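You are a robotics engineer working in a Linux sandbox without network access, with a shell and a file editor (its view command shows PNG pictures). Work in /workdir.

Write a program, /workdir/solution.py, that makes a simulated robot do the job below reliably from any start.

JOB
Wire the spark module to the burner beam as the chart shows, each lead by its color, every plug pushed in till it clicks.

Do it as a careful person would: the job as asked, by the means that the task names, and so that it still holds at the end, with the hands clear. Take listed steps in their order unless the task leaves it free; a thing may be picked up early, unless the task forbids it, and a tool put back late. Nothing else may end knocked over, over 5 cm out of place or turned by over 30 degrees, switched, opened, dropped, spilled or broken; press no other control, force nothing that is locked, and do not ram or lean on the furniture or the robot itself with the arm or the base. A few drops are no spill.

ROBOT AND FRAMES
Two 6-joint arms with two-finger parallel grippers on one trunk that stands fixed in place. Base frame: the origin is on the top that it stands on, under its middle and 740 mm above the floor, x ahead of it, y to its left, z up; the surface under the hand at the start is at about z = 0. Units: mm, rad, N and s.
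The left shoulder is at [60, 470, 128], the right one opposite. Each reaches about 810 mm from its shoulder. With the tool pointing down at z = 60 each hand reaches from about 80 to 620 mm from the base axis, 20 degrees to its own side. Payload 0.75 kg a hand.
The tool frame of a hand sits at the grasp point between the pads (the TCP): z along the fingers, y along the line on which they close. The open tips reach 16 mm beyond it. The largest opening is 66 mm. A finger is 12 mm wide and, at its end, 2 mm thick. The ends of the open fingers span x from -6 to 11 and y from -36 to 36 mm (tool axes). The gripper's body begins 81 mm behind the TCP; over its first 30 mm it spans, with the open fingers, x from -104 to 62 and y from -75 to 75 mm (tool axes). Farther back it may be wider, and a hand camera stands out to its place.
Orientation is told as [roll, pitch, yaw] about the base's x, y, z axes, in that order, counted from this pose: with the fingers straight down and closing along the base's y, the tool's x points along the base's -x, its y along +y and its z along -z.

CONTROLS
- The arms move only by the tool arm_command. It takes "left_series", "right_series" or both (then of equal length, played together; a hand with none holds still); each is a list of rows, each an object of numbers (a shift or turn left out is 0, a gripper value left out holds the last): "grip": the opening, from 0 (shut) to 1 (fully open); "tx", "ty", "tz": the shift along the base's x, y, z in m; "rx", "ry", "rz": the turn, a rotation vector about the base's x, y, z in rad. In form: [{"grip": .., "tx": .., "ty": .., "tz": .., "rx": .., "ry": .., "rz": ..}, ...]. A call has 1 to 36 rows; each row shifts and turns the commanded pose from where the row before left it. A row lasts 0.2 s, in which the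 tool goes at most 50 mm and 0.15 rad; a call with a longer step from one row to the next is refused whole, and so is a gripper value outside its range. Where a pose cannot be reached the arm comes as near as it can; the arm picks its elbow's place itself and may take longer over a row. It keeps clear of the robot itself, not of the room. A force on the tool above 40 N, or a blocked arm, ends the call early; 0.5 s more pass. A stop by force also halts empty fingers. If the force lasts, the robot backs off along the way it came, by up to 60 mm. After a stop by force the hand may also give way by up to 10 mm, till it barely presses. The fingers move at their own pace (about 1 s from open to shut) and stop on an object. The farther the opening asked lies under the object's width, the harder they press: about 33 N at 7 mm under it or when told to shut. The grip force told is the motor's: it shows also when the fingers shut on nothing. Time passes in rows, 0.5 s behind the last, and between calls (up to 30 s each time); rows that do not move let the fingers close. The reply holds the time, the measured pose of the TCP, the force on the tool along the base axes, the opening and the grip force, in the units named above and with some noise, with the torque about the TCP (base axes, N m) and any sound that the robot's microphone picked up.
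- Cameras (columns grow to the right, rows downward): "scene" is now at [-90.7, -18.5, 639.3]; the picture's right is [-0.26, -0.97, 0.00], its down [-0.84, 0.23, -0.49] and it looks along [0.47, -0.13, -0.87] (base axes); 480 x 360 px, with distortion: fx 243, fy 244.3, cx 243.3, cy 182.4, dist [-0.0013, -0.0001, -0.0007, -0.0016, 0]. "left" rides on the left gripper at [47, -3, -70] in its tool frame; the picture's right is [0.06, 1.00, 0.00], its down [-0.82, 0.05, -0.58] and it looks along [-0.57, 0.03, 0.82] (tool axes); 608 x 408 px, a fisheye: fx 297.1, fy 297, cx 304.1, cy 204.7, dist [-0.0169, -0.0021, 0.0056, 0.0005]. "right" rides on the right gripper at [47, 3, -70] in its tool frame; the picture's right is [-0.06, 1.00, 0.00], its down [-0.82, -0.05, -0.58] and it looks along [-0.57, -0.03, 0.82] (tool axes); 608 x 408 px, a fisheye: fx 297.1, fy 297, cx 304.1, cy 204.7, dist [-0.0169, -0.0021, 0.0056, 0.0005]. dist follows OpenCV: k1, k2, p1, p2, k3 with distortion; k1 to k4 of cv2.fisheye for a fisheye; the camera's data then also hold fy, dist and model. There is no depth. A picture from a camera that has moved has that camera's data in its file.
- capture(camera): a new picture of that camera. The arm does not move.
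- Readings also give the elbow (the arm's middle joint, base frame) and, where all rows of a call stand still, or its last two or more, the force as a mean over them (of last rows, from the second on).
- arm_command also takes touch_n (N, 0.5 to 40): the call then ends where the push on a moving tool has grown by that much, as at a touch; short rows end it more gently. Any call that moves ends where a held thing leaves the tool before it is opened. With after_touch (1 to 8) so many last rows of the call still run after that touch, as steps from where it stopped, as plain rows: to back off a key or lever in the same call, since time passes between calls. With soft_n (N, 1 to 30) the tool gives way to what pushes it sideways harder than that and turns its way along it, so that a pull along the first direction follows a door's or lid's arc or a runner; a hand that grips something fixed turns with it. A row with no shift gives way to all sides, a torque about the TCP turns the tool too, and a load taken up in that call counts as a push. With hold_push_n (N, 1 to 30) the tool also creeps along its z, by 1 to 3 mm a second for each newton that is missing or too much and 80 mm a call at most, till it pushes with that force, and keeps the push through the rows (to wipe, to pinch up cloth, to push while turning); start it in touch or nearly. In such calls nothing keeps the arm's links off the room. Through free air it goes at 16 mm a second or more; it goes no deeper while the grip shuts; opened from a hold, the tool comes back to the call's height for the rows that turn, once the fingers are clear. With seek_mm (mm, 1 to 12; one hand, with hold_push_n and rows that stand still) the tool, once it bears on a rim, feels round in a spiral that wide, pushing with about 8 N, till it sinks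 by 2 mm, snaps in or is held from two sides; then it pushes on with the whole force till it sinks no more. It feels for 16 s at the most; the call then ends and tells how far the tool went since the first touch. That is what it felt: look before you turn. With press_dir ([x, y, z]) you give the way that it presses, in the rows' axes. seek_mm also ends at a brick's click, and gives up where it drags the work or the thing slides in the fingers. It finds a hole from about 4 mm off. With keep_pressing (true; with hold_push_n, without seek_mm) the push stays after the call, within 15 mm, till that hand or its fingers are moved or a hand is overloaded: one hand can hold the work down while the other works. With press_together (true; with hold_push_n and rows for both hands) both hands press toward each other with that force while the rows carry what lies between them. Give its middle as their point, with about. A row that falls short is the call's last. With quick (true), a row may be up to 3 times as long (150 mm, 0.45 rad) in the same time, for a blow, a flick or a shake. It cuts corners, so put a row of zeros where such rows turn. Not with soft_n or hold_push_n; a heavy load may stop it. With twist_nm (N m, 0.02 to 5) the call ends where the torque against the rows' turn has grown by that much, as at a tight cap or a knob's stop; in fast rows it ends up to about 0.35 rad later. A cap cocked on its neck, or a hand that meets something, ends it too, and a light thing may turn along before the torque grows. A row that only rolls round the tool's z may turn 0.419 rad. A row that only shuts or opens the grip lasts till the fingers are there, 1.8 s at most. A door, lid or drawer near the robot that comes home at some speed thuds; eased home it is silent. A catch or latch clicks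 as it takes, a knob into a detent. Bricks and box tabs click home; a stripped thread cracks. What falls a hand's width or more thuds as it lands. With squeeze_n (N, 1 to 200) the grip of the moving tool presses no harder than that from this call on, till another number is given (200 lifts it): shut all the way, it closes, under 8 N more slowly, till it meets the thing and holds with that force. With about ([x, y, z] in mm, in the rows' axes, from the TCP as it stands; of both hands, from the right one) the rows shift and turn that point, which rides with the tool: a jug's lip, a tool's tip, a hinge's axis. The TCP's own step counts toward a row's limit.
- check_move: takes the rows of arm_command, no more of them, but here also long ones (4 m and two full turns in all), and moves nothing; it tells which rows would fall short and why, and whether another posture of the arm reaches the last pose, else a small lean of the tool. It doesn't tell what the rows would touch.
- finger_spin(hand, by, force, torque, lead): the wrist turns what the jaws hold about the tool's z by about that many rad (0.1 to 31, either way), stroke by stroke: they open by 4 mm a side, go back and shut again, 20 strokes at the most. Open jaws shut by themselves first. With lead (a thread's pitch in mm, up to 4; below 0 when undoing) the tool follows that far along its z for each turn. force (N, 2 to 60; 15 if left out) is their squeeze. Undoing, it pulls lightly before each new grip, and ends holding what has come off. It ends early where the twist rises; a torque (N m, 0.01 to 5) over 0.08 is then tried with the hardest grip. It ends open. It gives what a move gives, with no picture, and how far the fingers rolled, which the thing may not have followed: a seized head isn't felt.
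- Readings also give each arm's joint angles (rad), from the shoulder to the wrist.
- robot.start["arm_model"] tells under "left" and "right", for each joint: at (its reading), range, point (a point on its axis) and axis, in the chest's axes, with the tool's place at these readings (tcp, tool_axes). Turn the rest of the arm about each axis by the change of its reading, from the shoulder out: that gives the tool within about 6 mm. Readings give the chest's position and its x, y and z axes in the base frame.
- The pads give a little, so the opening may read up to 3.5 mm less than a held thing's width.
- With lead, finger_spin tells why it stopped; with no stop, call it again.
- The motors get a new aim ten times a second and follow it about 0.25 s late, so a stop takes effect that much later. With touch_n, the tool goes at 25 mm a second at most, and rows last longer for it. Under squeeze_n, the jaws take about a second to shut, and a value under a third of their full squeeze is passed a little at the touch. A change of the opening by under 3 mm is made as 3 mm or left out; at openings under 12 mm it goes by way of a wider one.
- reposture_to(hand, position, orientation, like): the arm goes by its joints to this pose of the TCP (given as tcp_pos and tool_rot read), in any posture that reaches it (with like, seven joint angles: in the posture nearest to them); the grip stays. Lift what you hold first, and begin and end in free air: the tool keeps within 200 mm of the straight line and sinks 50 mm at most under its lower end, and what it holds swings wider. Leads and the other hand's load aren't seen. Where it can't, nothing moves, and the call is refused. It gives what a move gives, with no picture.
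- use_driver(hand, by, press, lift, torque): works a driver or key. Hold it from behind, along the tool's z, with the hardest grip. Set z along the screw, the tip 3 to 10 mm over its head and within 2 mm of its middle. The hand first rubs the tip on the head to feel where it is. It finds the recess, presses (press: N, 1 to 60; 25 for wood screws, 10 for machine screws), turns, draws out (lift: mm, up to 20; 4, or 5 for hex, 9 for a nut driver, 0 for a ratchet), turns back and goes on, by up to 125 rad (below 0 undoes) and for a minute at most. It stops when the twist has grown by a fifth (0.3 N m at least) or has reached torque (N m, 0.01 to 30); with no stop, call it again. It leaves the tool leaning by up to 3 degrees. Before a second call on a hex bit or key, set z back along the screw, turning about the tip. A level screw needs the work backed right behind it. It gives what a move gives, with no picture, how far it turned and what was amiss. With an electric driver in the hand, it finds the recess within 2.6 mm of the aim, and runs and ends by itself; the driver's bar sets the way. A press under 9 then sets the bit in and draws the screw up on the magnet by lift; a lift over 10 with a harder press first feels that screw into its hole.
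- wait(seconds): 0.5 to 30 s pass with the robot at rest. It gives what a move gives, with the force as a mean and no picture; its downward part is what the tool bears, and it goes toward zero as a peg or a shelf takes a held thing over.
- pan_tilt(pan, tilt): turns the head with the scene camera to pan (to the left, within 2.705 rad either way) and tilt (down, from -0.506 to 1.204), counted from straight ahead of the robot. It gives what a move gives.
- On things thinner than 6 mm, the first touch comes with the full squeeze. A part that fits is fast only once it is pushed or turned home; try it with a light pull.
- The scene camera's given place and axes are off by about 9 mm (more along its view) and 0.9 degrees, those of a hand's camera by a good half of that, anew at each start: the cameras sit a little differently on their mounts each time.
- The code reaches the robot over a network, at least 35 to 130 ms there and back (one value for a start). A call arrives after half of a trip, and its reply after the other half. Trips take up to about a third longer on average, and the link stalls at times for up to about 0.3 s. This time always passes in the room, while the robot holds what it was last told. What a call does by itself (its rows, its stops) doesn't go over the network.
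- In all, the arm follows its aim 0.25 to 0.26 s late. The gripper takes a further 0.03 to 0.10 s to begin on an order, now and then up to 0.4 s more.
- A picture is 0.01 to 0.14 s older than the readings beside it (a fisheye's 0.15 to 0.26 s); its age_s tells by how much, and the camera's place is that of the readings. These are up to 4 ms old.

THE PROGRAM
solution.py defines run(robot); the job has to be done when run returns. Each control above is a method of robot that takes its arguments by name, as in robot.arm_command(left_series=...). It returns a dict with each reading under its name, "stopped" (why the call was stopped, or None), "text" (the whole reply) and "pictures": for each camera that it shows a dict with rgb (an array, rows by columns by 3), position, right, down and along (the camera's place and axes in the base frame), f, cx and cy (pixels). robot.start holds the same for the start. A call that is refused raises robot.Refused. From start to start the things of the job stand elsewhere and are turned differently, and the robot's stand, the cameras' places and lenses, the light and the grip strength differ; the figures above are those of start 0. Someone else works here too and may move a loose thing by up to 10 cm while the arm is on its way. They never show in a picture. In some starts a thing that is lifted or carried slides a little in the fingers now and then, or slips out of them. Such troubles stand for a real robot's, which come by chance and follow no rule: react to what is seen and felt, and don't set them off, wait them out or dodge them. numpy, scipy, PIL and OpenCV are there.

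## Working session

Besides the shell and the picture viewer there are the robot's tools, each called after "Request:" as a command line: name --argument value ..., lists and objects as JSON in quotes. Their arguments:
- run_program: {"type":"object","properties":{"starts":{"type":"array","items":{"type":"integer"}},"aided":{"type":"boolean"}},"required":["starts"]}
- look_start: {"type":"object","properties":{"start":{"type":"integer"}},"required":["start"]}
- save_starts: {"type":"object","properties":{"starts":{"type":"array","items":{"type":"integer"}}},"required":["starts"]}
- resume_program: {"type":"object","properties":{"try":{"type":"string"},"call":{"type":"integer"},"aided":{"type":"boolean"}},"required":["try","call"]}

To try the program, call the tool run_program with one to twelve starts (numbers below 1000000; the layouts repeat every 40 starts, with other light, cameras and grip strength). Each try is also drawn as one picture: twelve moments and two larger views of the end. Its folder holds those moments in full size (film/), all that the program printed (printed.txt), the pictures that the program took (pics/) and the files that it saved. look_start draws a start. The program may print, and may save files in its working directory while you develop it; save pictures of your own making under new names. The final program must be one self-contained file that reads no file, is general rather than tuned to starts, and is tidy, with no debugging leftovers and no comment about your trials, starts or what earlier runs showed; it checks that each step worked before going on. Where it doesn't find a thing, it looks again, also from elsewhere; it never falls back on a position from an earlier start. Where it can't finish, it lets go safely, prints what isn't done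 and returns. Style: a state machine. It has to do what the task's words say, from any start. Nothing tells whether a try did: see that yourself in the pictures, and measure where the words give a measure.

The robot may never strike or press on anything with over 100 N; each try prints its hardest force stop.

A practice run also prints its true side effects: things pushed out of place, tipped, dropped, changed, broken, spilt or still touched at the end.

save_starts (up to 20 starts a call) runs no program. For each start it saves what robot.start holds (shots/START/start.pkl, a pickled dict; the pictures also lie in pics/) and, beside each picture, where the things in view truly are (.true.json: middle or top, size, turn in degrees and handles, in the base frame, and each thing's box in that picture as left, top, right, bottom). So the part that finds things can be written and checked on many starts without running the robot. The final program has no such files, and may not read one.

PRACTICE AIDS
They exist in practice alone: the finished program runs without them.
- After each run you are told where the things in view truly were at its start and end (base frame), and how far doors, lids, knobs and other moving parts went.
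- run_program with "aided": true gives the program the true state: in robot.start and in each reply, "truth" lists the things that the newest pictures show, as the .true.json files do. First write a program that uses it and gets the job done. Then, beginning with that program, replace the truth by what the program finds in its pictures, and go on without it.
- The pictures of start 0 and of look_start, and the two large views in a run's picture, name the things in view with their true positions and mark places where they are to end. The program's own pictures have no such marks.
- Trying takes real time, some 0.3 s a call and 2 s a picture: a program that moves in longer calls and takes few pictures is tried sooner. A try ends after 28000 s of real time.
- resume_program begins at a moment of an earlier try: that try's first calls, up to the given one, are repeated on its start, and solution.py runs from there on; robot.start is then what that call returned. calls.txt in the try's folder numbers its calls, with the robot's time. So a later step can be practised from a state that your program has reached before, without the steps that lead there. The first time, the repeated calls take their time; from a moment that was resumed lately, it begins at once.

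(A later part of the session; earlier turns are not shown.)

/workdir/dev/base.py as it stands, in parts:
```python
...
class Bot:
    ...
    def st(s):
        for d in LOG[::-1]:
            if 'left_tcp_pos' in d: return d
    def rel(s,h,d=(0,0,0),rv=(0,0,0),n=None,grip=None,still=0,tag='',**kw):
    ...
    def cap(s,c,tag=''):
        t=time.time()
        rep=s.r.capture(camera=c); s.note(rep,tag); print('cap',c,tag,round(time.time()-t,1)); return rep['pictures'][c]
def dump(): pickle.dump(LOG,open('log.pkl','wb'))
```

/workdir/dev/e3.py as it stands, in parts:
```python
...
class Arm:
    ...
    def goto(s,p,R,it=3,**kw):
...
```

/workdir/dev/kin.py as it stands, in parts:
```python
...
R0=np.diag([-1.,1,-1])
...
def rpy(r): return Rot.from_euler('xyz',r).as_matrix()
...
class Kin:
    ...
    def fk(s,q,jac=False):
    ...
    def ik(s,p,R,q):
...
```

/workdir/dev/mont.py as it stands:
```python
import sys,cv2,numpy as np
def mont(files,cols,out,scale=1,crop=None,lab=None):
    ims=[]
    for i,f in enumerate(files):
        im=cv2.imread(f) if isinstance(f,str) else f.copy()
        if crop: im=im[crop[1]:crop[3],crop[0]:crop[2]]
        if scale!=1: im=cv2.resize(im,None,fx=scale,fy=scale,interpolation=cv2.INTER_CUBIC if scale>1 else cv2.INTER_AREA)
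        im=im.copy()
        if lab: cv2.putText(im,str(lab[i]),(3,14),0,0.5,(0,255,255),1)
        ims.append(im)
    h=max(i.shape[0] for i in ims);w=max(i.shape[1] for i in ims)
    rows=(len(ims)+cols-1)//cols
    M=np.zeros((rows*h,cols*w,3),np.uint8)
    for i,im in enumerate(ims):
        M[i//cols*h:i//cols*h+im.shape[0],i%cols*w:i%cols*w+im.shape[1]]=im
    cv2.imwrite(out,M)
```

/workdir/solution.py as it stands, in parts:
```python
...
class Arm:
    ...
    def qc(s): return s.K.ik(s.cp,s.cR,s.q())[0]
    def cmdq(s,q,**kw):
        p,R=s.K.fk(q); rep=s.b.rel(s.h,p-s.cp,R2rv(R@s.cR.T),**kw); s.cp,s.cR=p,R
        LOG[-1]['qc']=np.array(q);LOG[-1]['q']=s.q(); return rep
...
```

```bash
cd /workdir/dev; python3 -c "
import pickle,numpy as np
from mont import *
np.set_printoptions(precision=1,suppress=True,linewidth=200)
L=pickle.load(open('../runs/006_start0/log.pkl','rb'))
R=[d for d in L if d['tag']=='ramp']
for d in R: print(((d['qc']-R[0]['qc'])*1000),((d['q']-R[0]['q'])*1000),d['left_tcp_pos'],d['left_tool_rot'])
P=[p['rgb'][...,::-1] for d in L[1:] for c,p in d['pictures'].items()]
mont(P,2,'../v/a.png')
"
```

```text
[0. 0. 0. 0. 0. 0.] [0. 0. 0. 0. 0. 0.] [362.6, 86.8, 79.7] [0.068, -0.56, -0.116]
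[ 2.  4. -2.  2.  2.  2.] [ 2.8  0.2 -0.5  1.1 -1.6  4.1] [361.5, 85.5, 79.7] [0.063, -0.56, -0.113]
[ 4.  8. -4.  4.  4.  4.] [ 4.8  0.1 -0.2  1.3 -0.9 11.8] [360.6, 85.1, 79.6] [0.059, -0.56, -0.106]
[ 6. 12. -6.  6.  6.  6.] [ 6.7  3.8 -1.8  8.8  0.5 11.9] [359.0, 84.4, 77.7] [0.058, -0.553, -0.103]
[ 8. 16. -8.  8.  8.  8.] [ 6.6  7.3 -1.8 11.5  0.3  9.9] [358.6, 84.5, 75.8] [0.061, -0.549, -0.105]
[ 10.  20. -10.  10.  10.  10.] [10.1  7.1  0.3 10.1 -2.5 16.4] [357.2, 83.5, 75.4] [0.057, -0.55, -0.103]
[ 12.  24. -12.  12.  12.  12.] [12.7 14.3 -0.2  7.3  1.7 21.6] [356.4, 83.8, 72.3] [0.066, -0.548, -0.105]
[ 14.  28. -14.  14.  14.  14.] [14.7 20.6 -2.2  9.7  1.9 23.7] [355.4, 83.0, 69.7] [0.068, -0.544, -0.105]
[ 16.  32. -16.  16.  16.  16.] [16.7 24.1 -4.  14.   6.6 23.3] [354.1, 82.9, 68.2] [0.072, -0.539, -0.105]
[ 18.  36. -18.  18.  18.  18.] [18.8 27.9 -4.5 14.2  7.7 25.6] [353.2, 82.6, 66.5] [0.075, -0.537, -0.106]
[ 20.  40. -20.  20.  20.  20.] [20.1 32.2 -7.3 16.2 12.2 26.9] [352.6, 82.5, 65.1] [0.079, -0.534, -0.105]
[ 22.  44. -22.  22.  22.  22.] [ 22.6  36.  -10.2  15.7  12.2  28.9] [352.0, 81.2, 64.2] [0.079, -0.534, -0.106]
[ 22.  44. -22.  22.  22.  22.] [ 22.8  36.4 -11.2  16.   12.8  28.6] [352.0, 81.0, 64.3] [0.079, -0.534, -0.106]
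[ 22.  44. -22.  22.  22.  22.] [ 23.   36.7 -12.1  16.2  13.4  28.3] [352.0, 80.8, 64.4] [0.079, -0.534, -0.106]
[ 22.  44. -22.  22.  22.  22.] [ 23.8  36.6 -12.6  16.4  14.4  28.6] [351.7, 80.6, 64.6] [0.079, -0.534, -0.106]
[ 10.  20. -10.  10.  10.  10.] [16.4 35.1 -9.4 12.4  5.4 18.8] [354.9, 81.9, 64.7] [0.08, -0.537, -0.114]
[ 8. 16. -8.  8.  8.  8.] [ 13.7  35.4 -10.   11.8   6.6  14.1] [356.1, 82.8, 64.8] [0.084, -0.537, -0.117]
[ 6. 12. -6.  6.  6.  6.] [ 11.5  35.  -10.5  13.3   6.4   9.2] [356.8, 83.2, 65.0] [0.085, -0.536, -0.119]
[ 4.  8. -4.  4.  4.  4.] [10.7 34.8 -9.9  4.3  5.7 13.7] [358.3, 83.6, 65.7] [0.087, -0.543, -0.12]
[ 2.  4. -2.  2.  2.  2.] [  9.5  35.7 -11.    3.8   7.7  13.8] [358.9, 84.1, 65.6] [0.089, -0.543, -0.119]
[0. 0. 0. 0. 0. 0.] [ 5.  25.4 -0.9  0.6 -5.4 12.2] [360.2, 85.2, 67.8] [0.079, -0.548, -0.119]
[-2. -4.  2. -2. -2. -2.] [ 3.7 24.3 -0.4  0.4 -5.2  6.6] [360.7, 85.7, 68.2] [0.082, -0.548, -0.124]
[-4. -8.  4. -4. -4. -4.] [ 0.  21.2 -0.5  1.7 -4.7 -2.2] [362.0, 86.7, 69.6] [0.084, -0.548, -0.128]
[ -6. -12.   6.  -6.  -6.  -6.] [ 0.1 16.5  0.9 -2.6 -5.7 -5. ] [362.5, 86.7, 71.8] [0.084, -0.553, -0.133]
[ -8. -16.   8.  -8.  -8.  -8.] [-1.4 13.   1.9 -4.9 -9.2 -4. ] [363.4, 86.6, 73.4] [0.079, -0.557, -0.131]
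[-10. -20.  10. -10. -10. -10.] [-6.7  7.   2.1 -2.4 -8.8 -8.5] [365.2, 88.0, 76.0] [0.075, -0.558, -0.126]
[-12. -24.  12. -12. -12. -12.] [ -6.4   2.2   7.8  -9.7 -13.4  -7.2] [365.5, 88.5, 77.2] [0.075, -0.564, -0.131]
[-14. -28.  14. -14. -14. -14.] [ -9.1   1.7   8.2  -9.9 -14.5 -11.8] [366.5, 89.2, 77.3] [0.077, -0.564, -0.134]
[-16. -32.  16. -16. -16. -16.] [-11.   -3.2   9.8 -12.3 -16.8 -15. ] [367.5, 89.6, 79.4] [0.075, -0.568, -0.136]
```

View /workdir/v/a.png

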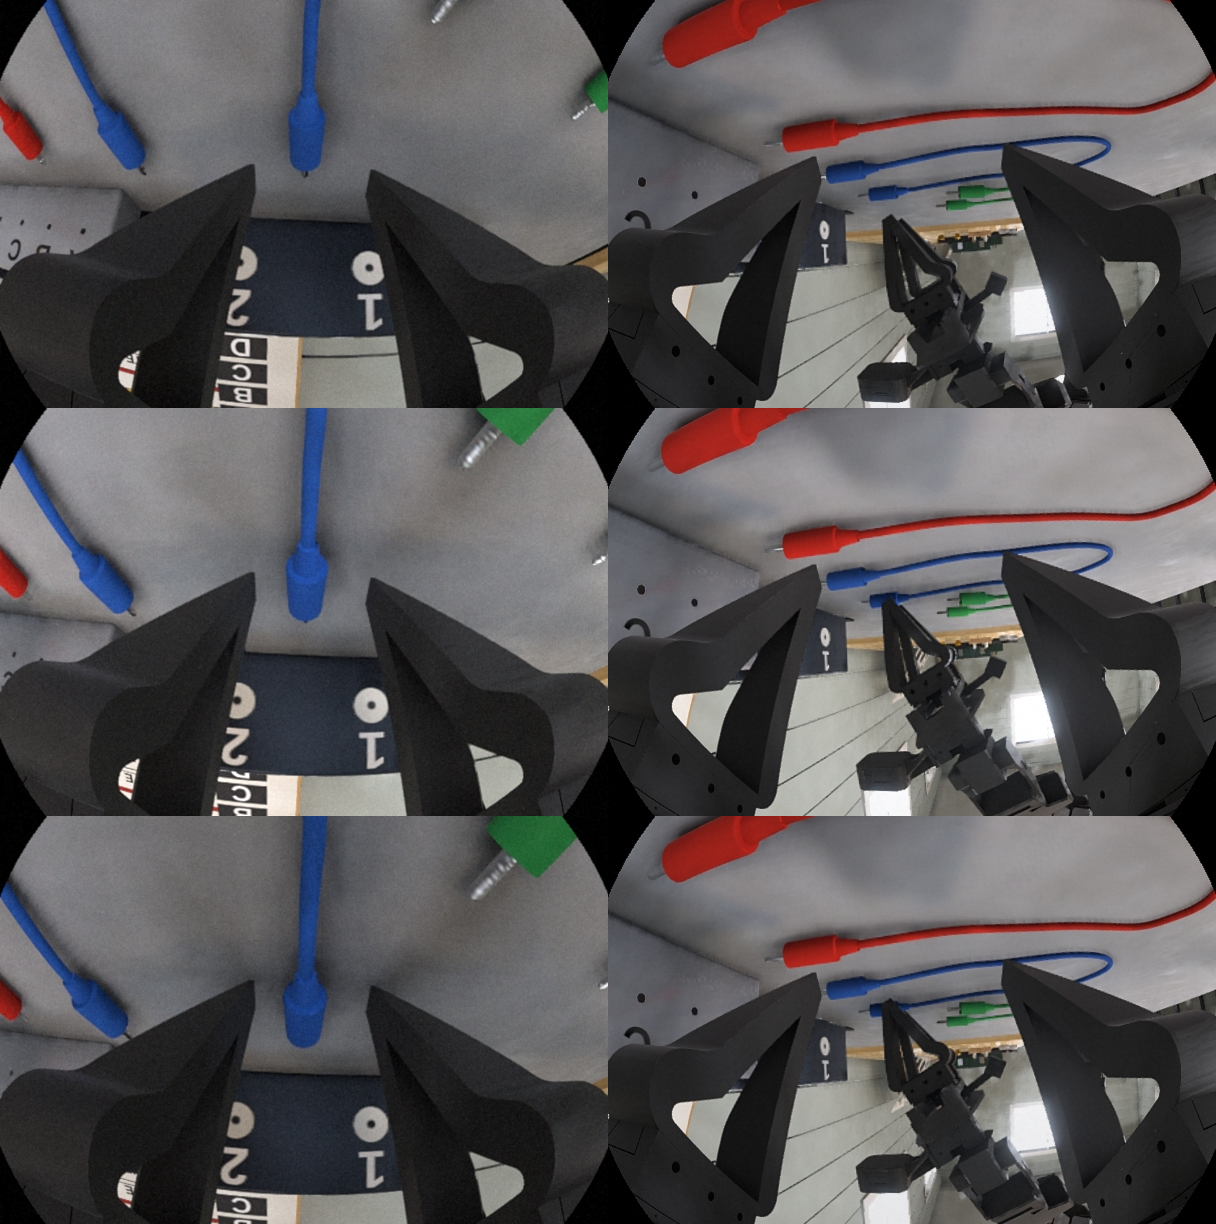

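```bash
cd /workdir; python3 - <<'E'
s=open('dev/e3.py').read()
open('dev/arm.py','w').write(s[:s.index('def run')])
E
cat > dev/e4.py <<'E'
def run(robot):
    b=Bot(robot)
    try:
        l=Arm(b,'left',[-2.69,-0.85,0.21,6.39,0.78,-1.27]); r=Arm(b,'right',[0.09,-.57,.26,0,-1.02,-2.09])
        R=rpy([0,-0.5,0])@R0
        r.goto([380,-30,60],rpy([0,0,1.5])@rpy([0,-0.7,0])@R0,it=1)
        l.goto([368,100,50],R,grip=0.55,it=2);b.cap('left')
        l.goto([368,100,22],R,it=3);b.cap('left');b.cap('right')
        rep=b.rel('left',grip=0.0,still=2);print(rep['text']);b.cap('left');b.cap('right')
        l.goto([368,100,50],R,it=2);b.cap('left');b.cap('right')
        l.goto([400,145,50],R,it=3);b.cap('left');b.cap('right')
        l.goto([420,145,50],R,it=3);b.cap('left');b.cap('right')
        print([t for t in b.last['truth'] if t['name']=='blue plug'])
    finally: dump()
E
cat dev/base.py dev/kin.py dev/arm.py dev/e4.py > solution.py
cat > dev/show.py <<'E'
import sys,pickle,glob
from mont import *
r=sorted(glob.glob(f'/workdir/runs/{sys.argv[1]}_*'))[0]
f=[x for x in sorted(glob.glob(r+'/pics/*.png')) if '000_' not in x]
sel=eval('f'+(sys.argv[2] if len(sys.argv)>2 else ''))
sc=float(sys.argv[3]) if len(sys.argv)>3 else 1
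mont(sel,int(2.5/sc),'/workdir/v/a.png',scale=sc,lab=[x.split('/')[-1][:-4] for x in sel])
print(len(f))
E
```

```text
(no output)
```

Request:
run_program --starts '[0]' --aided true

```text
start 0: the program ran to its end; ended at 17 s after 23 calls; force stops 0; side effects: ig blue lead a is still touched; picture: runs/007_start0/film.png
truly, at the start (base frame, mm): red lead middle [256.0, -71.0, 3.0]; red plug middle [377.0, -47.0, 7.0], turned -97.0 degrees; red plug middle [367.0, -126.0, 7.0], turned -97.0 degrees; yellow lead middle [127.0, -283.0, 3.0]; yellow plug middle [239.0, -232.0, 7.0], turned -84.0 degrees; yellow plug middle [248.0, -311.0, 7.0], turned -84.0 degrees; blue lead middle [269.0, 55.0, 3.0]; blue plug middle [384.0, 100.0, 7.0], turned -88.0 degrees; blue plug middle [387.0, 19.0, 7.0], turned -88.0 degrees; white lead middle [295.0, -246.0, 3.0]; white plug middle [425.0, -228.0, 6.0], turned -114.0 degrees; white plug middle [393.0, -300.0, 7.0], turned -114.0 degrees; green lead middle [199.0, 203.0, 3.0]; green plug middle [322.0, 213.0, 7.0], turned -104.0 degrees; green plug middle [303.0, 136.0, 7.0], turned -104.0 degrees
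truly, at the end (base frame, mm): red lead middle [256.0, -71.0, 3.0]; red plug middle [377.0, -47.0, 7.0], turned -97.0 degrees; red plug middle [367.0, -126.0, 7.0], turned -97.0 degrees; yellow lead middle [127.0, -283.0, 3.0]; yellow plug middle [239.0, -232.0, 7.0], turned -84.0 degrees; yellow plug middle [248.0, -311.0, 7.0], turned -84.0 degrees; blue lead middle [300.0, 99.0, 11.0]; blue plug middle [437.0, 147.0, 34.0], turned -86.0 degrees; blue plug middle [388.0, 18.0, 7.0], turned -98.0 degrees; white lead middle [295.0, -246.0, 3.0]; white plug middle [425.0, -228.0, 6.0], turned -114.0 degrees; white plug middle [393.0, -300.0, 7.0], turned -114.0 degrees; green lead middle [199.0, 203.0, 3.0]; green plug middle [322.0, 213.0, 7.0], turned -104.0 degrees; green plug middle [303.0, 136.0, 7.0], turned -104.0 degrees
t d [0. 0. 0.] -> [364.6, 84.3, 24.9] [0.044, -0.576, -0.124] F [-7.6, 10.1, 9.5] w 11.9 None [] t 11.3 2.6
time_s: 11.3
left_tcp_pos: [364.6, 84.3, 24.9]
left_tool_rot: [0.044, -0.576, -0.124]
left_force: [-7.6, 10.1, 9.5]
left_mean force: [-8.56, 11.36, 11.42]
left_wrist_torque: [0.41, 0.08, 0.24]
left_grip_width: 11.9
left_gripper_force: 33.0
left_joint angles: [1.096, 0.461, 0.0, 1.745, -0.744, 0.775, 1.487]
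left_elbow: [144.9, 304.0, 370.1]
right_tcp_pos: [374.9, -33.9, 54.7]
right_tool_rot: [0.064, -0.677, 1.441]
right_force: [-4.1, -4.9, 1.5]
right_mean force: [-4.61, -4.74, 1.97]
right_wrist_torque: [-0.04, -0.03, 0.02]
right_grip_width: 66.0
right_gripper_force: 0.1
right_joint angles: [0.784, 0.459, 0.0, 1.676, 0.808, 0.642, -1.255]
right_elbow: [192.2, -338.1, 371.1]
left joints allow a turn about the tool's z of: [4.538, -1.571]
chest position: [0.0, 0.1, 128.0]
chest axes: [[1.0, 0.0, 0.0001], [0.0, 1.0, 0.0], [-0.0001, 0.0, 1.0]]
head pan, tilt: [-0.26, 1.063]
cap left  1.3
cap right  1.1
 left d [ 0.5 -1.8 46.1] -> [364.7, 84.7, 47.6] [0.053, -0.569, -0.12] F [0.9, 1.5, -6.5] w 11.7 None [] t 12.7 2.3
   e [  0.7 -12.9   5.2  -4.8  -2.7   4.4] lag [  2.7 -14.8 -14.8 -12.5  -8.   20.1] true err [-0.1  0.  -4.9]
 left d [-1.5  3.1 -1.9] -> [364.7, 84.8, 50.9] [0.042, -0.574, -0.114] F [6.1, -10.8, -1.5] w 11.7 None [] t 13.6 2.3
   e [ 1.2 -2.9 -0.6 -2.4  2.7 -0.1] lag [  3.2 -11.2  -2.1 -18.6 -12.   23.8] true err [ 0.   0.2 -1.7]
cap left  1.1
cap right  1.1
 left d [34.7 46.2  0. ] -> [397.5, 128.6, 51.9] [0.056, -0.569, -0.129] F [4.6, -10.4, -2.9] w 11.7 None [] t 15.0 2.3
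   e [-1.9 -1.9  2.2  1.1 -2.2  2.6] lag [ -3.9 -11.7   0.8 -15.  -16.9  20.5] true err [-0.2 -0.7 -0.2]
cap left  1.1
cap right  1.2
 left d [ 21.2  -1.7 -12.9] -> [416.4, 130.3, 48.6] [0.052, -0.56, -0.117] F [-7.5, 8.4, 0.8] w 11.7 None [] t 16.1 2.3
   e [ 1.6 -2.2 -5.8 -6.7  5.2 -1.8] lag [ -1.4  23.1 -22.1 -16.8 -10.6  17.3] true err [-1.3  0.9 -3.1]
 left d [ 1.2 -2.4 19.7] -> [418.5, 129.4, 52.3] [0.061, -0.565, -0.127] F [-0.8, 1.6, -7.1] w 11.7 None [] t 17.1 2.0
   e [ 1.5 -1.8  5.9 -5.5 -6.1 10.5] lag [  3.4 -13.7 -13.3 -24.9 -11.3  28.8] true err [0.7 0.1 0.4]
cap left  1.3
cap right  1.0
[{'name': 'blue plug', 'centre': [437.0, 147.0, 34.0], 'size': [13.0, 13.0, 50.0], 'yaw': -86.0, 'tilt': 90, 'foot_top_z': [27.0, 42.0]}, {'name': 'blue plug', 'centre': [388.0, 18.0, 7.0], 'size': [13.0, 13.0, 50.0], 'yaw': -98.0, 'tilt': 90, 'foot_top_z': [-1.0, 14.0]}]
```

```bash
cd /workdir/dev; python3 show.py 007 '[3:]'; grep -n "gripper_force\|blue plug" ../runs/007_start0/printed.txt
```

```text
11
24:left_gripper_force: 33.0
33:right_gripper_force: 0.1
58:[{'name': 'blue plug', 'centre': [437.0, 147.0, 34.0], 'size': [13.0, 13.0, 50.0], 'yaw': -86.0, 'tilt': 90, 'foot_top_z': [27.0, 42.0]}, {'name': 'blue plug', 'centre': [388.0, 18.0, 7.0], 'size': [13.0, 13.0, 50.0], 'yaw': -98.0, 'tilt': 90, 'foot_top_z': [-1.0, 14.0]}]
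```

View /workdir/v/a.png

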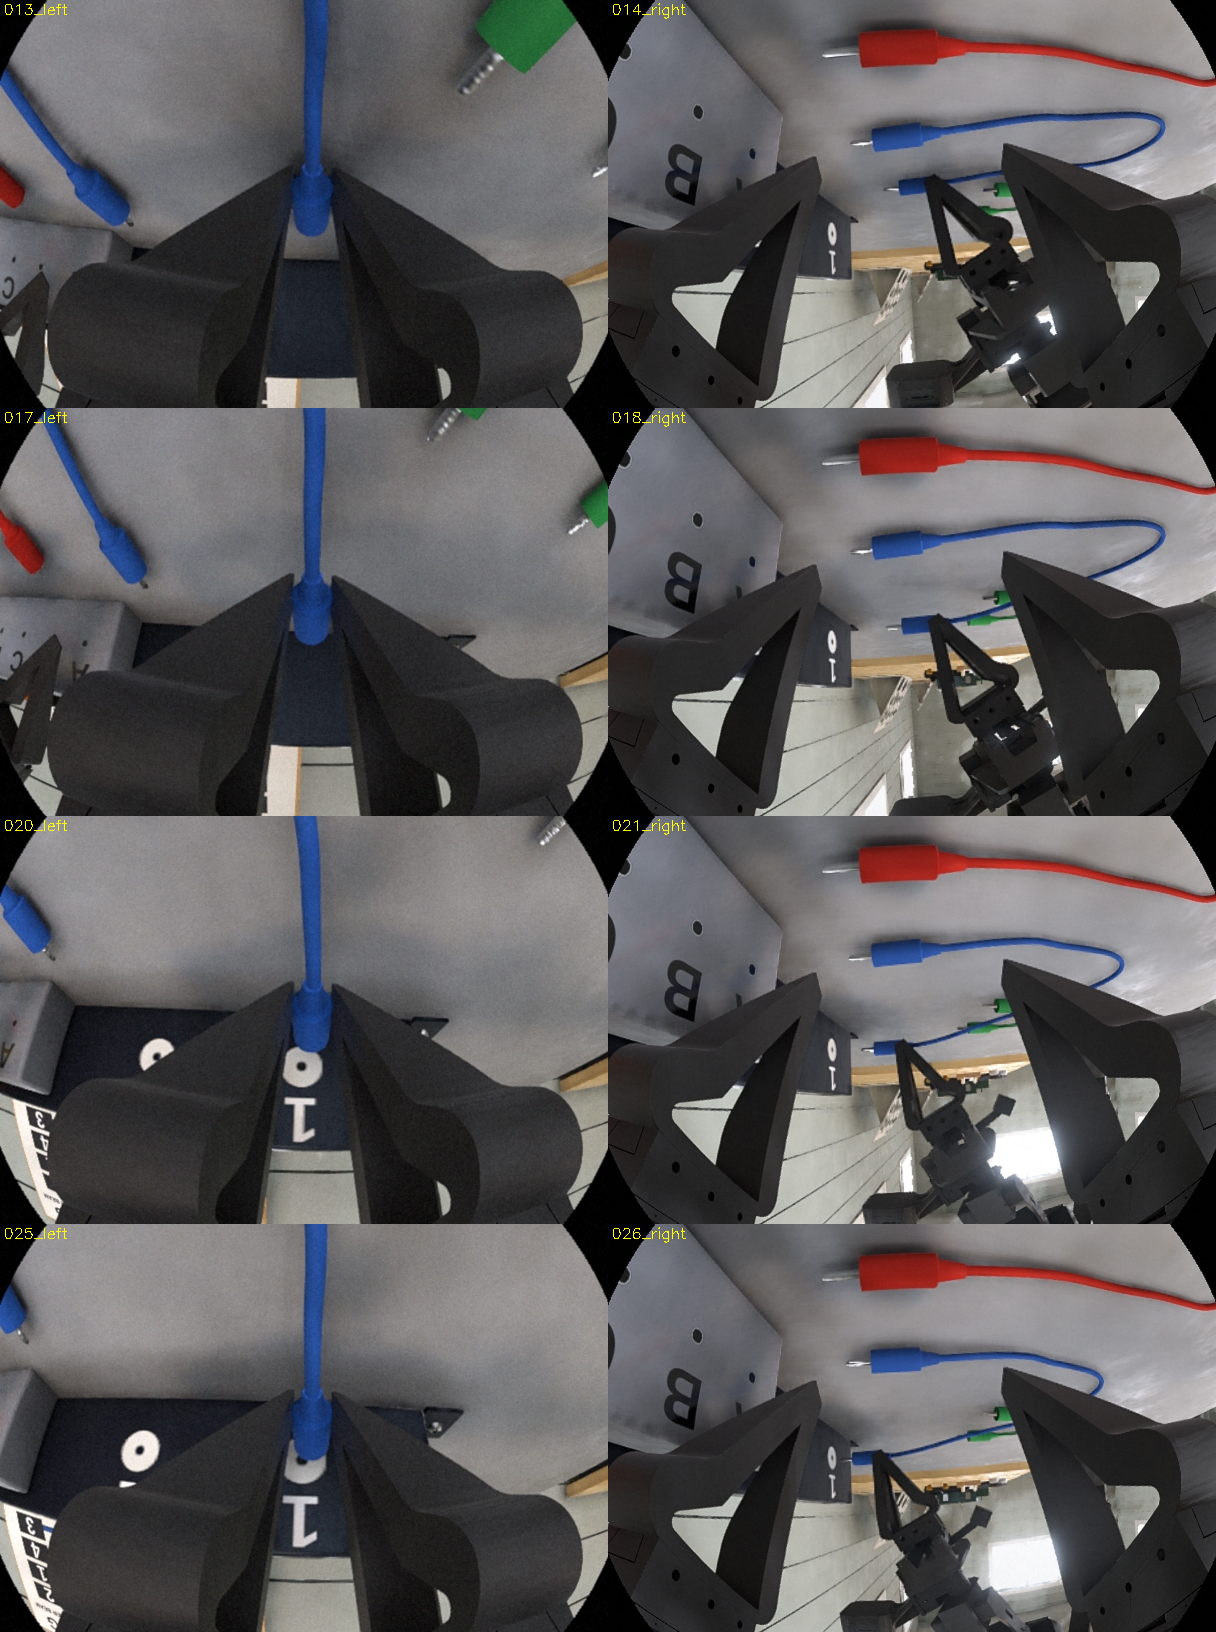

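```bash
cd /workdir; tail -4 runs/007_start0/calls.txt; cat > dev/e5.py <<'E'
def run(robot):
    b=Bot(robot)
    try:
        print(robot.start.keys())
        def tr(): print([(t['centre'],t['yaw'],t['tilt'],t['foot_top_z']) for t in b.last['truth'] if t['name']=='blue plug'])
        b.rel('left',[5,-2,0],still=1);b.cap('left');tr()
        rep=b.rel('left',n=10,hold_push_n=15,seek_mm=5,press_dir=[1,0,0]);print(rep['text'][:900]); print({k:v for k,v in rep.items() if k not in('text','truth','pictures') and not k.startswith('right')})
        b.cap('left');tr();b.cap('right')
    finally: dump()
E
cat dev/base.py dev/kin.py dev/arm.py dev/e5.py > solution.py
```

```text
20 16.1 s arm_command
21 17.1 s arm_command
22 17.1 s capture
23 17.2 s capture
```

Request:
resume_program --try "runs/007_start0" --call 21 --aided true

```text
start 0: the program ran to its end; ended at 36 s after 5 calls; force stops 0; side effects: ig blue lead a is still touched; picture: runs/008_start0/film.png
truly, at the start (base frame, mm): red lead middle [256.0, -71.0, 3.0]; red plug middle [377.0, -47.0, 7.0], turned -97.0 degrees; red plug middle [367.0, -126.0, 7.0], turned -97.0 degrees; yellow lead middle [127.0, -283.0, 3.0]; yellow plug middle [239.0, -232.0, 7.0], turned -84.0 degrees; yellow plug middle [248.0, -311.0, 7.0], turned -84.0 degrees; blue lead middle [269.0, 55.0, 3.0]; blue plug middle [384.0, 100.0, 7.0], turned -88.0 degrees; blue plug middle [387.0, 19.0, 7.0], turned -88.0 degrees; white lead middle [295.0, -246.0, 3.0]; white plug middle [425.0, -228.0, 6.0], turned -114.0 degrees; white plug middle [393.0, -300.0, 7.0], turned -114.0 degrees; green lead middle [199.0, 203.0, 3.0]; green plug middle [322.0, 213.0, 7.0], turned -104.0 degrees; green plug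 middle [303.0, 136.0, 7.0], turned -104.0 degrees
truly, at the end (base frame, mm): red lead middle [256.0, -71.0, 3.0]; red plug middle [377.0, -47.0, 7.0], turned -97.0 degrees; red plug middle [367.0, -126.0, 7.0], turned -97.0 degrees; yellow lead middle [127.0, -283.0, 3.0]; yellow plug middle [239.0, -232.0, 7.0], turned -84.0 degrees; yellow plug middle [248.0, -311.0, 7.0], turned -84.0 degrees; blue lead middle [307.0, 103.0, 12.0]; blue plug middle [446.0, 139.0, 42.0], turned -85.0 degrees; blue plug middle [388.0, 17.0, 7.0], turned -101.0 degrees; white lead middle [295.0, -246.0, 3.0]; white plug middle [425.0, -228.0, 6.0], turned -114.0 degrees; white plug middle [393.0, -300.0, 7.0], turned -114.0 degrees; green lead middle [199.0, 203.0, 3.0]; green plug middle [322.0, 213.0, 7.0], turned -104.0 degrees; green plug middle [303.0, 136.0, 7.0], turned -104.0 degrees
dict_keys(['stopped', 'text', 'time_s', 'left_tcp_pos', 'left_tool_rot', 'left_force', 'left_wrist_torque', 'left_grip_width', 'left_gripper_force', 'left_joint angles', 'left_elbow', 'right_tcp_pos', 'right_tool_rot', 'right_force', 'right_wrist_torque', 'right_grip_width', 'right_gripper_force', 'right_joint angles', 'right_elbow', "left joints allow a turn about the tool's z of", 'chest position', 'chest axes', 'head pan, tilt', 'truth', 'pictures', 'arm_model'])
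 left d [ 5. -2.  0.] -> [423.2, 125.1, 58.8] [0.05, -0.578, -0.126] F [-3.5, 3.5, -3.6] w 11.7 None [] t 18.0 1.7
cap left  1.3
[([442.0, 142.0, 41.0], -87.0, 90, [33.0, 48.0]), ([388.0, 18.0, 7.0], -98.0, 90, [-1.0, 14.0])]
 left d [0. 0. 0.] -> [429.2, 122.1, 59.6] [0.022, -0.569, -0.087] F [-13.4, 3.1, 6.0] w 12.1 None [] t 35.7 31.3
time_s: 35.7
left_tcp_pos: [429.2, 122.1, 59.6]
left_tool_rot: [0.022, -0.569, -0.087]
left_force: [-13.4, 3.1, 6.0]
left_mean force: [-16.77, 5.34, -0.55]
left_wrist_torque: [0.48, 0.32, 0.63]
left_grip_width: 12.1
left_gripper_force: 33.3
left_joint angles: [0.92, 0.405, 0.0, 1.698, -0.644, 0.757, 1.251]
left_elbow: [165.0, 333.2, 379.8]
right_tcp_pos: [374.6, -32.9, 53.4]
right_tool_rot: [0.066, -0.677, 1.442]
right_force: [-1.8, -0.9, 1.5]
right_mean force: [-1.89, -1.88, 1.64]
right_wrist_torque: [-0.02, -0.04, 0.01]
right_grip_width: 66.0
right_gripper_force: 0.0
right_joint angles: [0.785, 0.464, 0.0, 1.672, 0.81, 0.642, -1.257]
right_elbow: [193.0, -337.1, 370.1]
left joints allow a turn about the tool's z of: [4.189, -1.745]
the left tool went since the first touch: [3.0, -3.4, -1.2]
chest position: [0.0, 0.1, 128.0]
chest axes: [[1.0, 0.0, 0.0], [0.0, 1.0, 0.0], [0.0, 0.0, 1.0]
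{'stopped': None, 'time_s': 35.7, 'left_tcp_pos': [429.2, 122.1, 59.6], 'left_tool_rot': [0.022, -0.569, -0.087], 'left_force': [-13.4, 3.1, 6.0], 'left_mean force': [-16.77, 5.34, -0.55], 'left_wrist_torque': [0.48, 0.32, 0.63], 'left_grip_width': 12.1, 'left_gripper_force': 33.3, 'left_joint angles': [0.92, 0.405, 0.0, 1.698, -0.644, 0.757, 1.251], 'left_elbow': [165.0, 333.2, 379.8], "left joints allow a turn about the tool's z of": [4.189, -1.745], 'the left tool went since the first touch': [3.0, -3.4, -1.2], 'chest position': [0.0, 0.1, 128.0], 'chest axes': [[1.0, 0.0, 0.0], [0.0, 1.0, 0.0], [0.0, 0.0, 1.0]], 'head pan, tilt': [-0.26, 1.063]}
cap left  1.2
[([446.0, 139.0, 42.0], -85.0, 94, [32.0, 52.0]), ([388.0, 17.0, 7.0], -101.0, 90, [-1.0, 14.0])]
cap right  1.9
```

```bash
cd /workdir; cat > dev/e6.py <<'E'
def run(robot):
    b=Bot(robot)
    try:
        l=Arm(b,'left',[-2.69,-0.85,0.21,6.39,0.78,-1.27]); r=Arm(b,'right',[0.09,-.57,.26,0,-1.02,-2.09])
        R=rpy([0,-0.5,0])@R0
        for a,y in ((l,105),(r,-250)):
            for g in (1,0.7,0.4,0.2,0):
                b.rel(a.h,grip=g,still=2);b.cap(a.h,tag='fing')
            a.goto([420,y,65],R,it=2)
            a.goto([445,y,65],R,it=2);b.cap(a.h)
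            q0=a.qc();p0,Rc=a.K.fk(q0)
            for k in list(range(1,11))+list(range(9,-2,-1)):
                a.cmdq(a.K.ik(p0+[4.5*k,0,0],Rc,q0)[0],still=2,tag='push'+a.h)
                if k in(5,10): b.cap(a.h)
                if np.linalg.norm(b.st[a.h+'_force'])>33: break
            a.goto([400,np.sign(y)*380,100],R,it=1)
            a.goto([400,np.sign(y)*380,35],R,it=2)
            q0=a.qc();p0,Rc=a.K.fk(q0)
            for k in list(range(1,11))+list(range(9,-2,-1)):
                a.cmdq(a.K.ik(p0+[0,0,-5*k],Rc,q0)[0],still=2,tag='down'+a.h)
                if np.linalg.norm(b.st[a.h+'_force'])>33: break
            a.goto([350,np.sign(y)*380,150],R,it=1)
    finally: dump()
E
cat dev/base.py dev/kin.py dev/arm.py dev/e6.py > solution.py
```

```text
(no output)
```

Request:
run_program --starts '[0]'

```text
start 0: the program ran to its end; ended at 67 s after 65 calls; force stops 1, the hardest at 40 N; side effects: none; picture: runs/009_start0/film.png
truly, at the start (base frame, mm): red lead middle [256.0, -71.0, 3.0]; red plug middle [377.0, -47.0, 7.0], turned -97.0 degrees; red plug middle [367.0, -126.0, 7.0], turned -97.0 degrees; yellow lead middle [127.0, -283.0, 3.0]; yellow plug middle [239.0, -232.0, 7.0], turned -84.0 degrees; yellow plug middle [248.0, -311.0, 7.0], turned -84.0 degrees; blue lead middle [269.0, 55.0, 3.0]; blue plug middle [384.0, 100.0, 7.0], turned -88.0 degrees; blue plug middle [387.0, 19.0, 7.0], turned -88.0 degrees; white lead middle [295.0, -246.0, 3.0]; white plug middle [425.0, -228.0, 6.0], turned -114.0 degrees; white plug middle [393.0, -300.0, 7.0], turned -114.0 degrees; green lead middle [199.0, 203.0, 3.0]; green plug middle [322.0, 213.0, 7.0], turned -104.0 degrees; green plug middle [303.0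, 136.0, 7.0], turned -104.0 degrees
truly, at the end (base frame, mm): red lead middle [256.0, -71.0, 3.0]; red plug middle [377.0, -47.0, 7.0], turned -97.0 degrees; red plug middle [367.0, -126.0, 7.0], turned -97.0 degrees; yellow lead middle [127.0, -283.0, 3.0]; yellow plug middle [239.0, -232.0, 7.0], turned -84.0 degrees; yellow plug middle [248.0, -311.0, 7.0], turned -84.0 degrees; blue lead middle [269.0, 55.0, 3.0]; blue plug middle [384.0, 100.0, 7.0], turned -88.0 degrees; blue plug middle [387.0, 19.0, 7.0], turned -88.0 degrees; white lead middle [295.0, -246.0, 3.0]; white plug middle [425.0, -228.0, 6.0], turned -114.0 degrees; white plug middle [393.0, -300.0, 7.0], turned -114.0 degrees; green lead middle [199.0, 203.0, 3.0]; green plug middle [322.0, 213.0, 7.0], turned -104.0 degrees; green plug middle [303.0, 136.0, 7.0], turned -104.0 degrees
 right d [4.5 0.  0. ] -> [461.5, -250.8, 60.0] [0.0, -0.484, -0.036] F [-12.0, -5.8, 3.2] w 0.0 None [] t 49.3 0.9
pushright right d [ 4.5 -0.  -0. ] -> [461.6, -250.6, 60.0] [-0.004, -0.475, -0.04] F [-25.9, -11.7, 8.3] w 0.0 None [] t 50.4 1.0
cap right  1.0
pushright right d [ 4.5 -0.  -0. ] -> [461.6, -250.3, 60.0] [-0.005, -0.468, -0.042] F [4.1, 2.2, 0.6] w 0.0 stopped in row 3 (right hand): the force on the tool passed its limit at 40 N (the readings are from after the stop); the commanded pose is now the measured one [] t 51.6 0.7
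pushright right d [ 4.5 -0.  -0. ] -> [461.6, -250.4, 60.1] [-0.005, -0.466, -0.04] F [-12.3, -6.2, 1.2] w 0.0 None [] t 52.8 0.9
pushright right d [ 4.5 -0.  -0. ] -> [461.7, -250.3, 60.1] [-0.005, -0.459, -0.044] F [-24.1, -11.3, 5.0] w 0.0 None [] t 53.9 1.2
pushright right d [ 4.5 -0.  -0. ] -> [462.0, -250.1, 60.1] [-0.01, -0.447, -0.045] F [-36.0, -14.7, 9.1] w 0.0 None [] t 55.1 1.0
 right d [ -89.2 -132.    44.7] -> [388.3, -380.0, 105.5] [0.013, -0.478, -0.046] F [8.2, 4.0, -1.3] w 0.0 None [] t 56.9 1.7
   e [-18.3  46.9 -12.1 -11.  -37.3  -4.9] lag [-21.8  26.5 -12.5  -7.2 -47.5  -9.3] true err [-10.4   2.    8.7]
 right d [  1.5  -2.2 -82.8] -> [389.3, -382.7, 30.7] [0.003, -0.466, -0.037] F [1.4, 0.6, 5.1] w 0.0 None [] t 58.3 1.1
   e [ -7.9  18.6 -21.1 -30.1 -10.8  25.1] lag [-20.5  57.7 -27.6 -37.8 -39.6  24.3] true err [-9.5  0.1 -1.1]
 right d [10.7  2.   4.9] -> [395.4, -382.8, 31.4] [0.003, -0.476, -0.047] F [-7.7, -1.7, 2.4] w 0.0 None [] t 59.2 1.0
   e [-5.2  5.8 -5.9 -5.2 -8.8 -4.3] lag [-21.8  54.2 -38.9 -28.  -43.    7.4] true err [-3.4  0.1 -0.4]
downright right d [-0. -0. -5.] -> [397.4, -382.0, 27.8] [0.007, -0.481, -0.047] F [-4.5, -0.8, 4.7] w 0.0 None [] t 60.4 1.1
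downright right d [-0.  0. -5.] -> [399.3, -381.6, 24.3] [0.009, -0.485, -0.049] F [-1.6, 0.1, 4.9] w 0.0 None [] t 61.6 1.0
downright right d [-0. -0. -5.] -> [400.2, -380.7, 19.7] [0.009, -0.487, -0.044] F [-0.3, 1.7, 2.1] w 0.0 None [] t 62.8 0.8
downright right d [-0.  0. -5.] -> [400.4, -380.5, 17.9] [0.01, -0.491, -0.047] F [-8.0, 1.2, 16.1] w 0.0 None [] t 64.0 1.0
downright right d [-0.  0. -5.] -> [400.4, -380.5, 17.7] [0.009, -0.501, -0.045] F [-20.9, -1.0, 31.6] w 0.0 None [] t 65.1 1.2
 right d [-48.7   1.  157. ] -> [349.5, -382.1, 155.6] [-0.005, -0.496, -0.047] F [1.7, 0.4, -7.1] w 0.0 None [] t 66.9 1.4
   e [-15.   11.1  15.7  28.5 -25.7 -31.7] lag [-27.6  26.3 -20.3   9.1 -52.  -28.1] true err [ 0.6 -0.2  8.3]
```

```bash
cd /workdir/dev; cat > a4.py <<'E'
from kin import *
import pickle
np.set_printoptions(precision=1,suppress=True,linewidth=200)
L=pickle.load(open('../runs/009_start0/log.pkl','rb'))
for d in L:
    if d['tag'][:4] in('push','down'):
        h=d['tag'][4:]
        if h=='left' or d['tag'][:4]=='push': print(d['tag'],d[h+'_tcp_pos'],d[h+'_tool_rot'],'lag',(d['qc']-d['q'])*1000,'F',np.array(d[h+'_mean force']),d[h+'_wrist_torque'],d['stopped'])
E
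python3 a4.py
```

```text
pushleft [444.8, 88.3, 69.2] [0.061, -0.579, -0.117] lag [ -1.6  -7.3 -17.1 -12.2  -5.7  18.3] F [-3.2  4.  -4.9] [-0.21, -0.15, -0.14] None
pushleft [449.4, 88.4, 72.7] [0.056, -0.585, -0.113] lag [ -2.    0.3 -19.6  -8.7  -5.5  14.4] F [-5.   6.2 -3.3] [-0.06, -0.07, -0.09] None
pushleft [454.0, 87.3, 77.8] [0.047, -0.59, -0.11] lag [ -2.4   9.  -17.6 -11.3  -5.9  17.8] F [-6.6  8.2 -2.2] [-0.17, -0.09, -0.18] None
pushleft [457.9, 87.0, 81.9] [0.04, -0.593, -0.105] lag [ -3.3  17.5 -18.5 -13.4  -7.7  17.4] F [-9.6 11.  -0.6] [-0.12, -0.15, -0.12] None
pushleft [458.2, 87.2, 81.9] [0.043, -0.585, -0.103] lag [ -9.   22.5 -24.1 -18.8 -17.4  14.5] F [-19.3  17.6   2.6] [-0.09, -0.03, -0.07] None
pushleft [458.4, 87.4, 81.9] [0.047, -0.576, -0.103] lag [-14.6  27.6 -29.6 -25.2 -27.6  14. ] F [-27.4  23.    5.4] [0.03, -0.03, -0.03] None
downleft [402.2, 365.1, 30.5] [0.056, -0.518, -0.143] lag [   7.2   38.6   -7.3 -114.   -24.2  122.6] F [-4.7  1.5  3.2] [0.15, 0.16, 0.12] None
downleft [404.5, 364.3, 27.0] [0.054, -0.524, -0.143] lag [   8.2   38.3   -2.4 -123.2  -20.4  133.3] F [-1.8 -0.2  3.5] [0.18, 0.17, 0.15] None
downleft [406.0, 364.1, 23.0] [0.054, -0.527, -0.141] lag [   8.5   38.2    1.3 -132.   -20.3  141.3] F [ 0.8 -0.9  4.3] [0.18, 0.17, 0.13] None
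downleft [406.3, 363.4, 21.1] [0.053, -0.532, -0.138] lag [   5.3   47.5    2.  -150.8  -24.5  156.2] F [-6.3 -1.3 12.3] [0.31, 0.39, 0.25] None
downleft [406.0, 363.0, 20.8] [0.054, -0.541, -0.14] lag [   2.    64.3   -1.6 -169.1  -28.   175.2] F [-21.4  -0.9  29.7] [0.46, 0.8, 0.29] None
pushright [448.6, -252.2, 59.2] [0.0, -0.485, -0.037] lag [ -4.6  11.3 -18.1   4.3  -5.3  -3.8] F [-8.1 -5.2  0.5] [0.0, -0.04, 0.05] None
pushright [453.7, -251.1, 59.2] [0.0, -0.487, -0.037] lag [ -6.5   8.6 -14.9   7.8  -5.4  -8. ] F [-8.2 -5.3 -0.1] [0.07, -0.14, 0.06] None
pushright [458.6, -251.3, 59.5] [0.001, -0.487, -0.037] lag [ -4.9   9.  -14.4   5.9  -4.7  -4.8] F [-8.2 -5.7 -0.1] [0.12, -0.19, 0.14] None
pushright [461.5, -250.8, 60.0] [0.0, -0.484, -0.036] lag [ -7.7  12.  -15.8   2.4  -9.1  -3.2] F [-11.8  -6.8   1.3] [0.11, -0.19, 0.11] None
pushright [461.6, -250.6, 60.0] [-0.004, -0.475, -0.04] lag [-14.5  17.6 -21.3  -1.9 -21.7  -9.2] F [-25.6 -11.4   7.8] [0.13, -0.12, 0.09] None
pushright [461.6, -250.3, 60.0] [-0.005, -0.468, -0.042] lag [-20.5  25.1 -30.5  -5.9 -28.  -13.7] F [-33.9 -15.   12.1] [-0.01, 0.1, -0.08] stopped in row 3 (right hand): the force on the tool passed its limit at 40 N (the readings are from after the stop); the commanded pose is now the measured one
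pushright [461.6, -250.4, 60.1] [-0.005, -0.466, -0.04] lag [-25.8  35.6 -45.7  -3.9 -26.1 -19.5] F [-9.7 -4.7  0. ] [0.09, -0.14, 0.07] None
pushright [461.7, -250.3, 60.1] [-0.005, -0.459, -0.044] lag [-30.9  43.3 -55.4  -7.9 -31.6 -25.1] F [-23.7 -10.4   4.8] [0.12, -0.08, 0.12] None
pushright [462.0, -250.1, 60.1] [-0.01, -0.447, -0.045] lag [-35.9  48.  -59.  -16.5 -45.8 -23.3] F [-35.2 -15.1   9.1] [0.1, -0.06, 0.09] None
```

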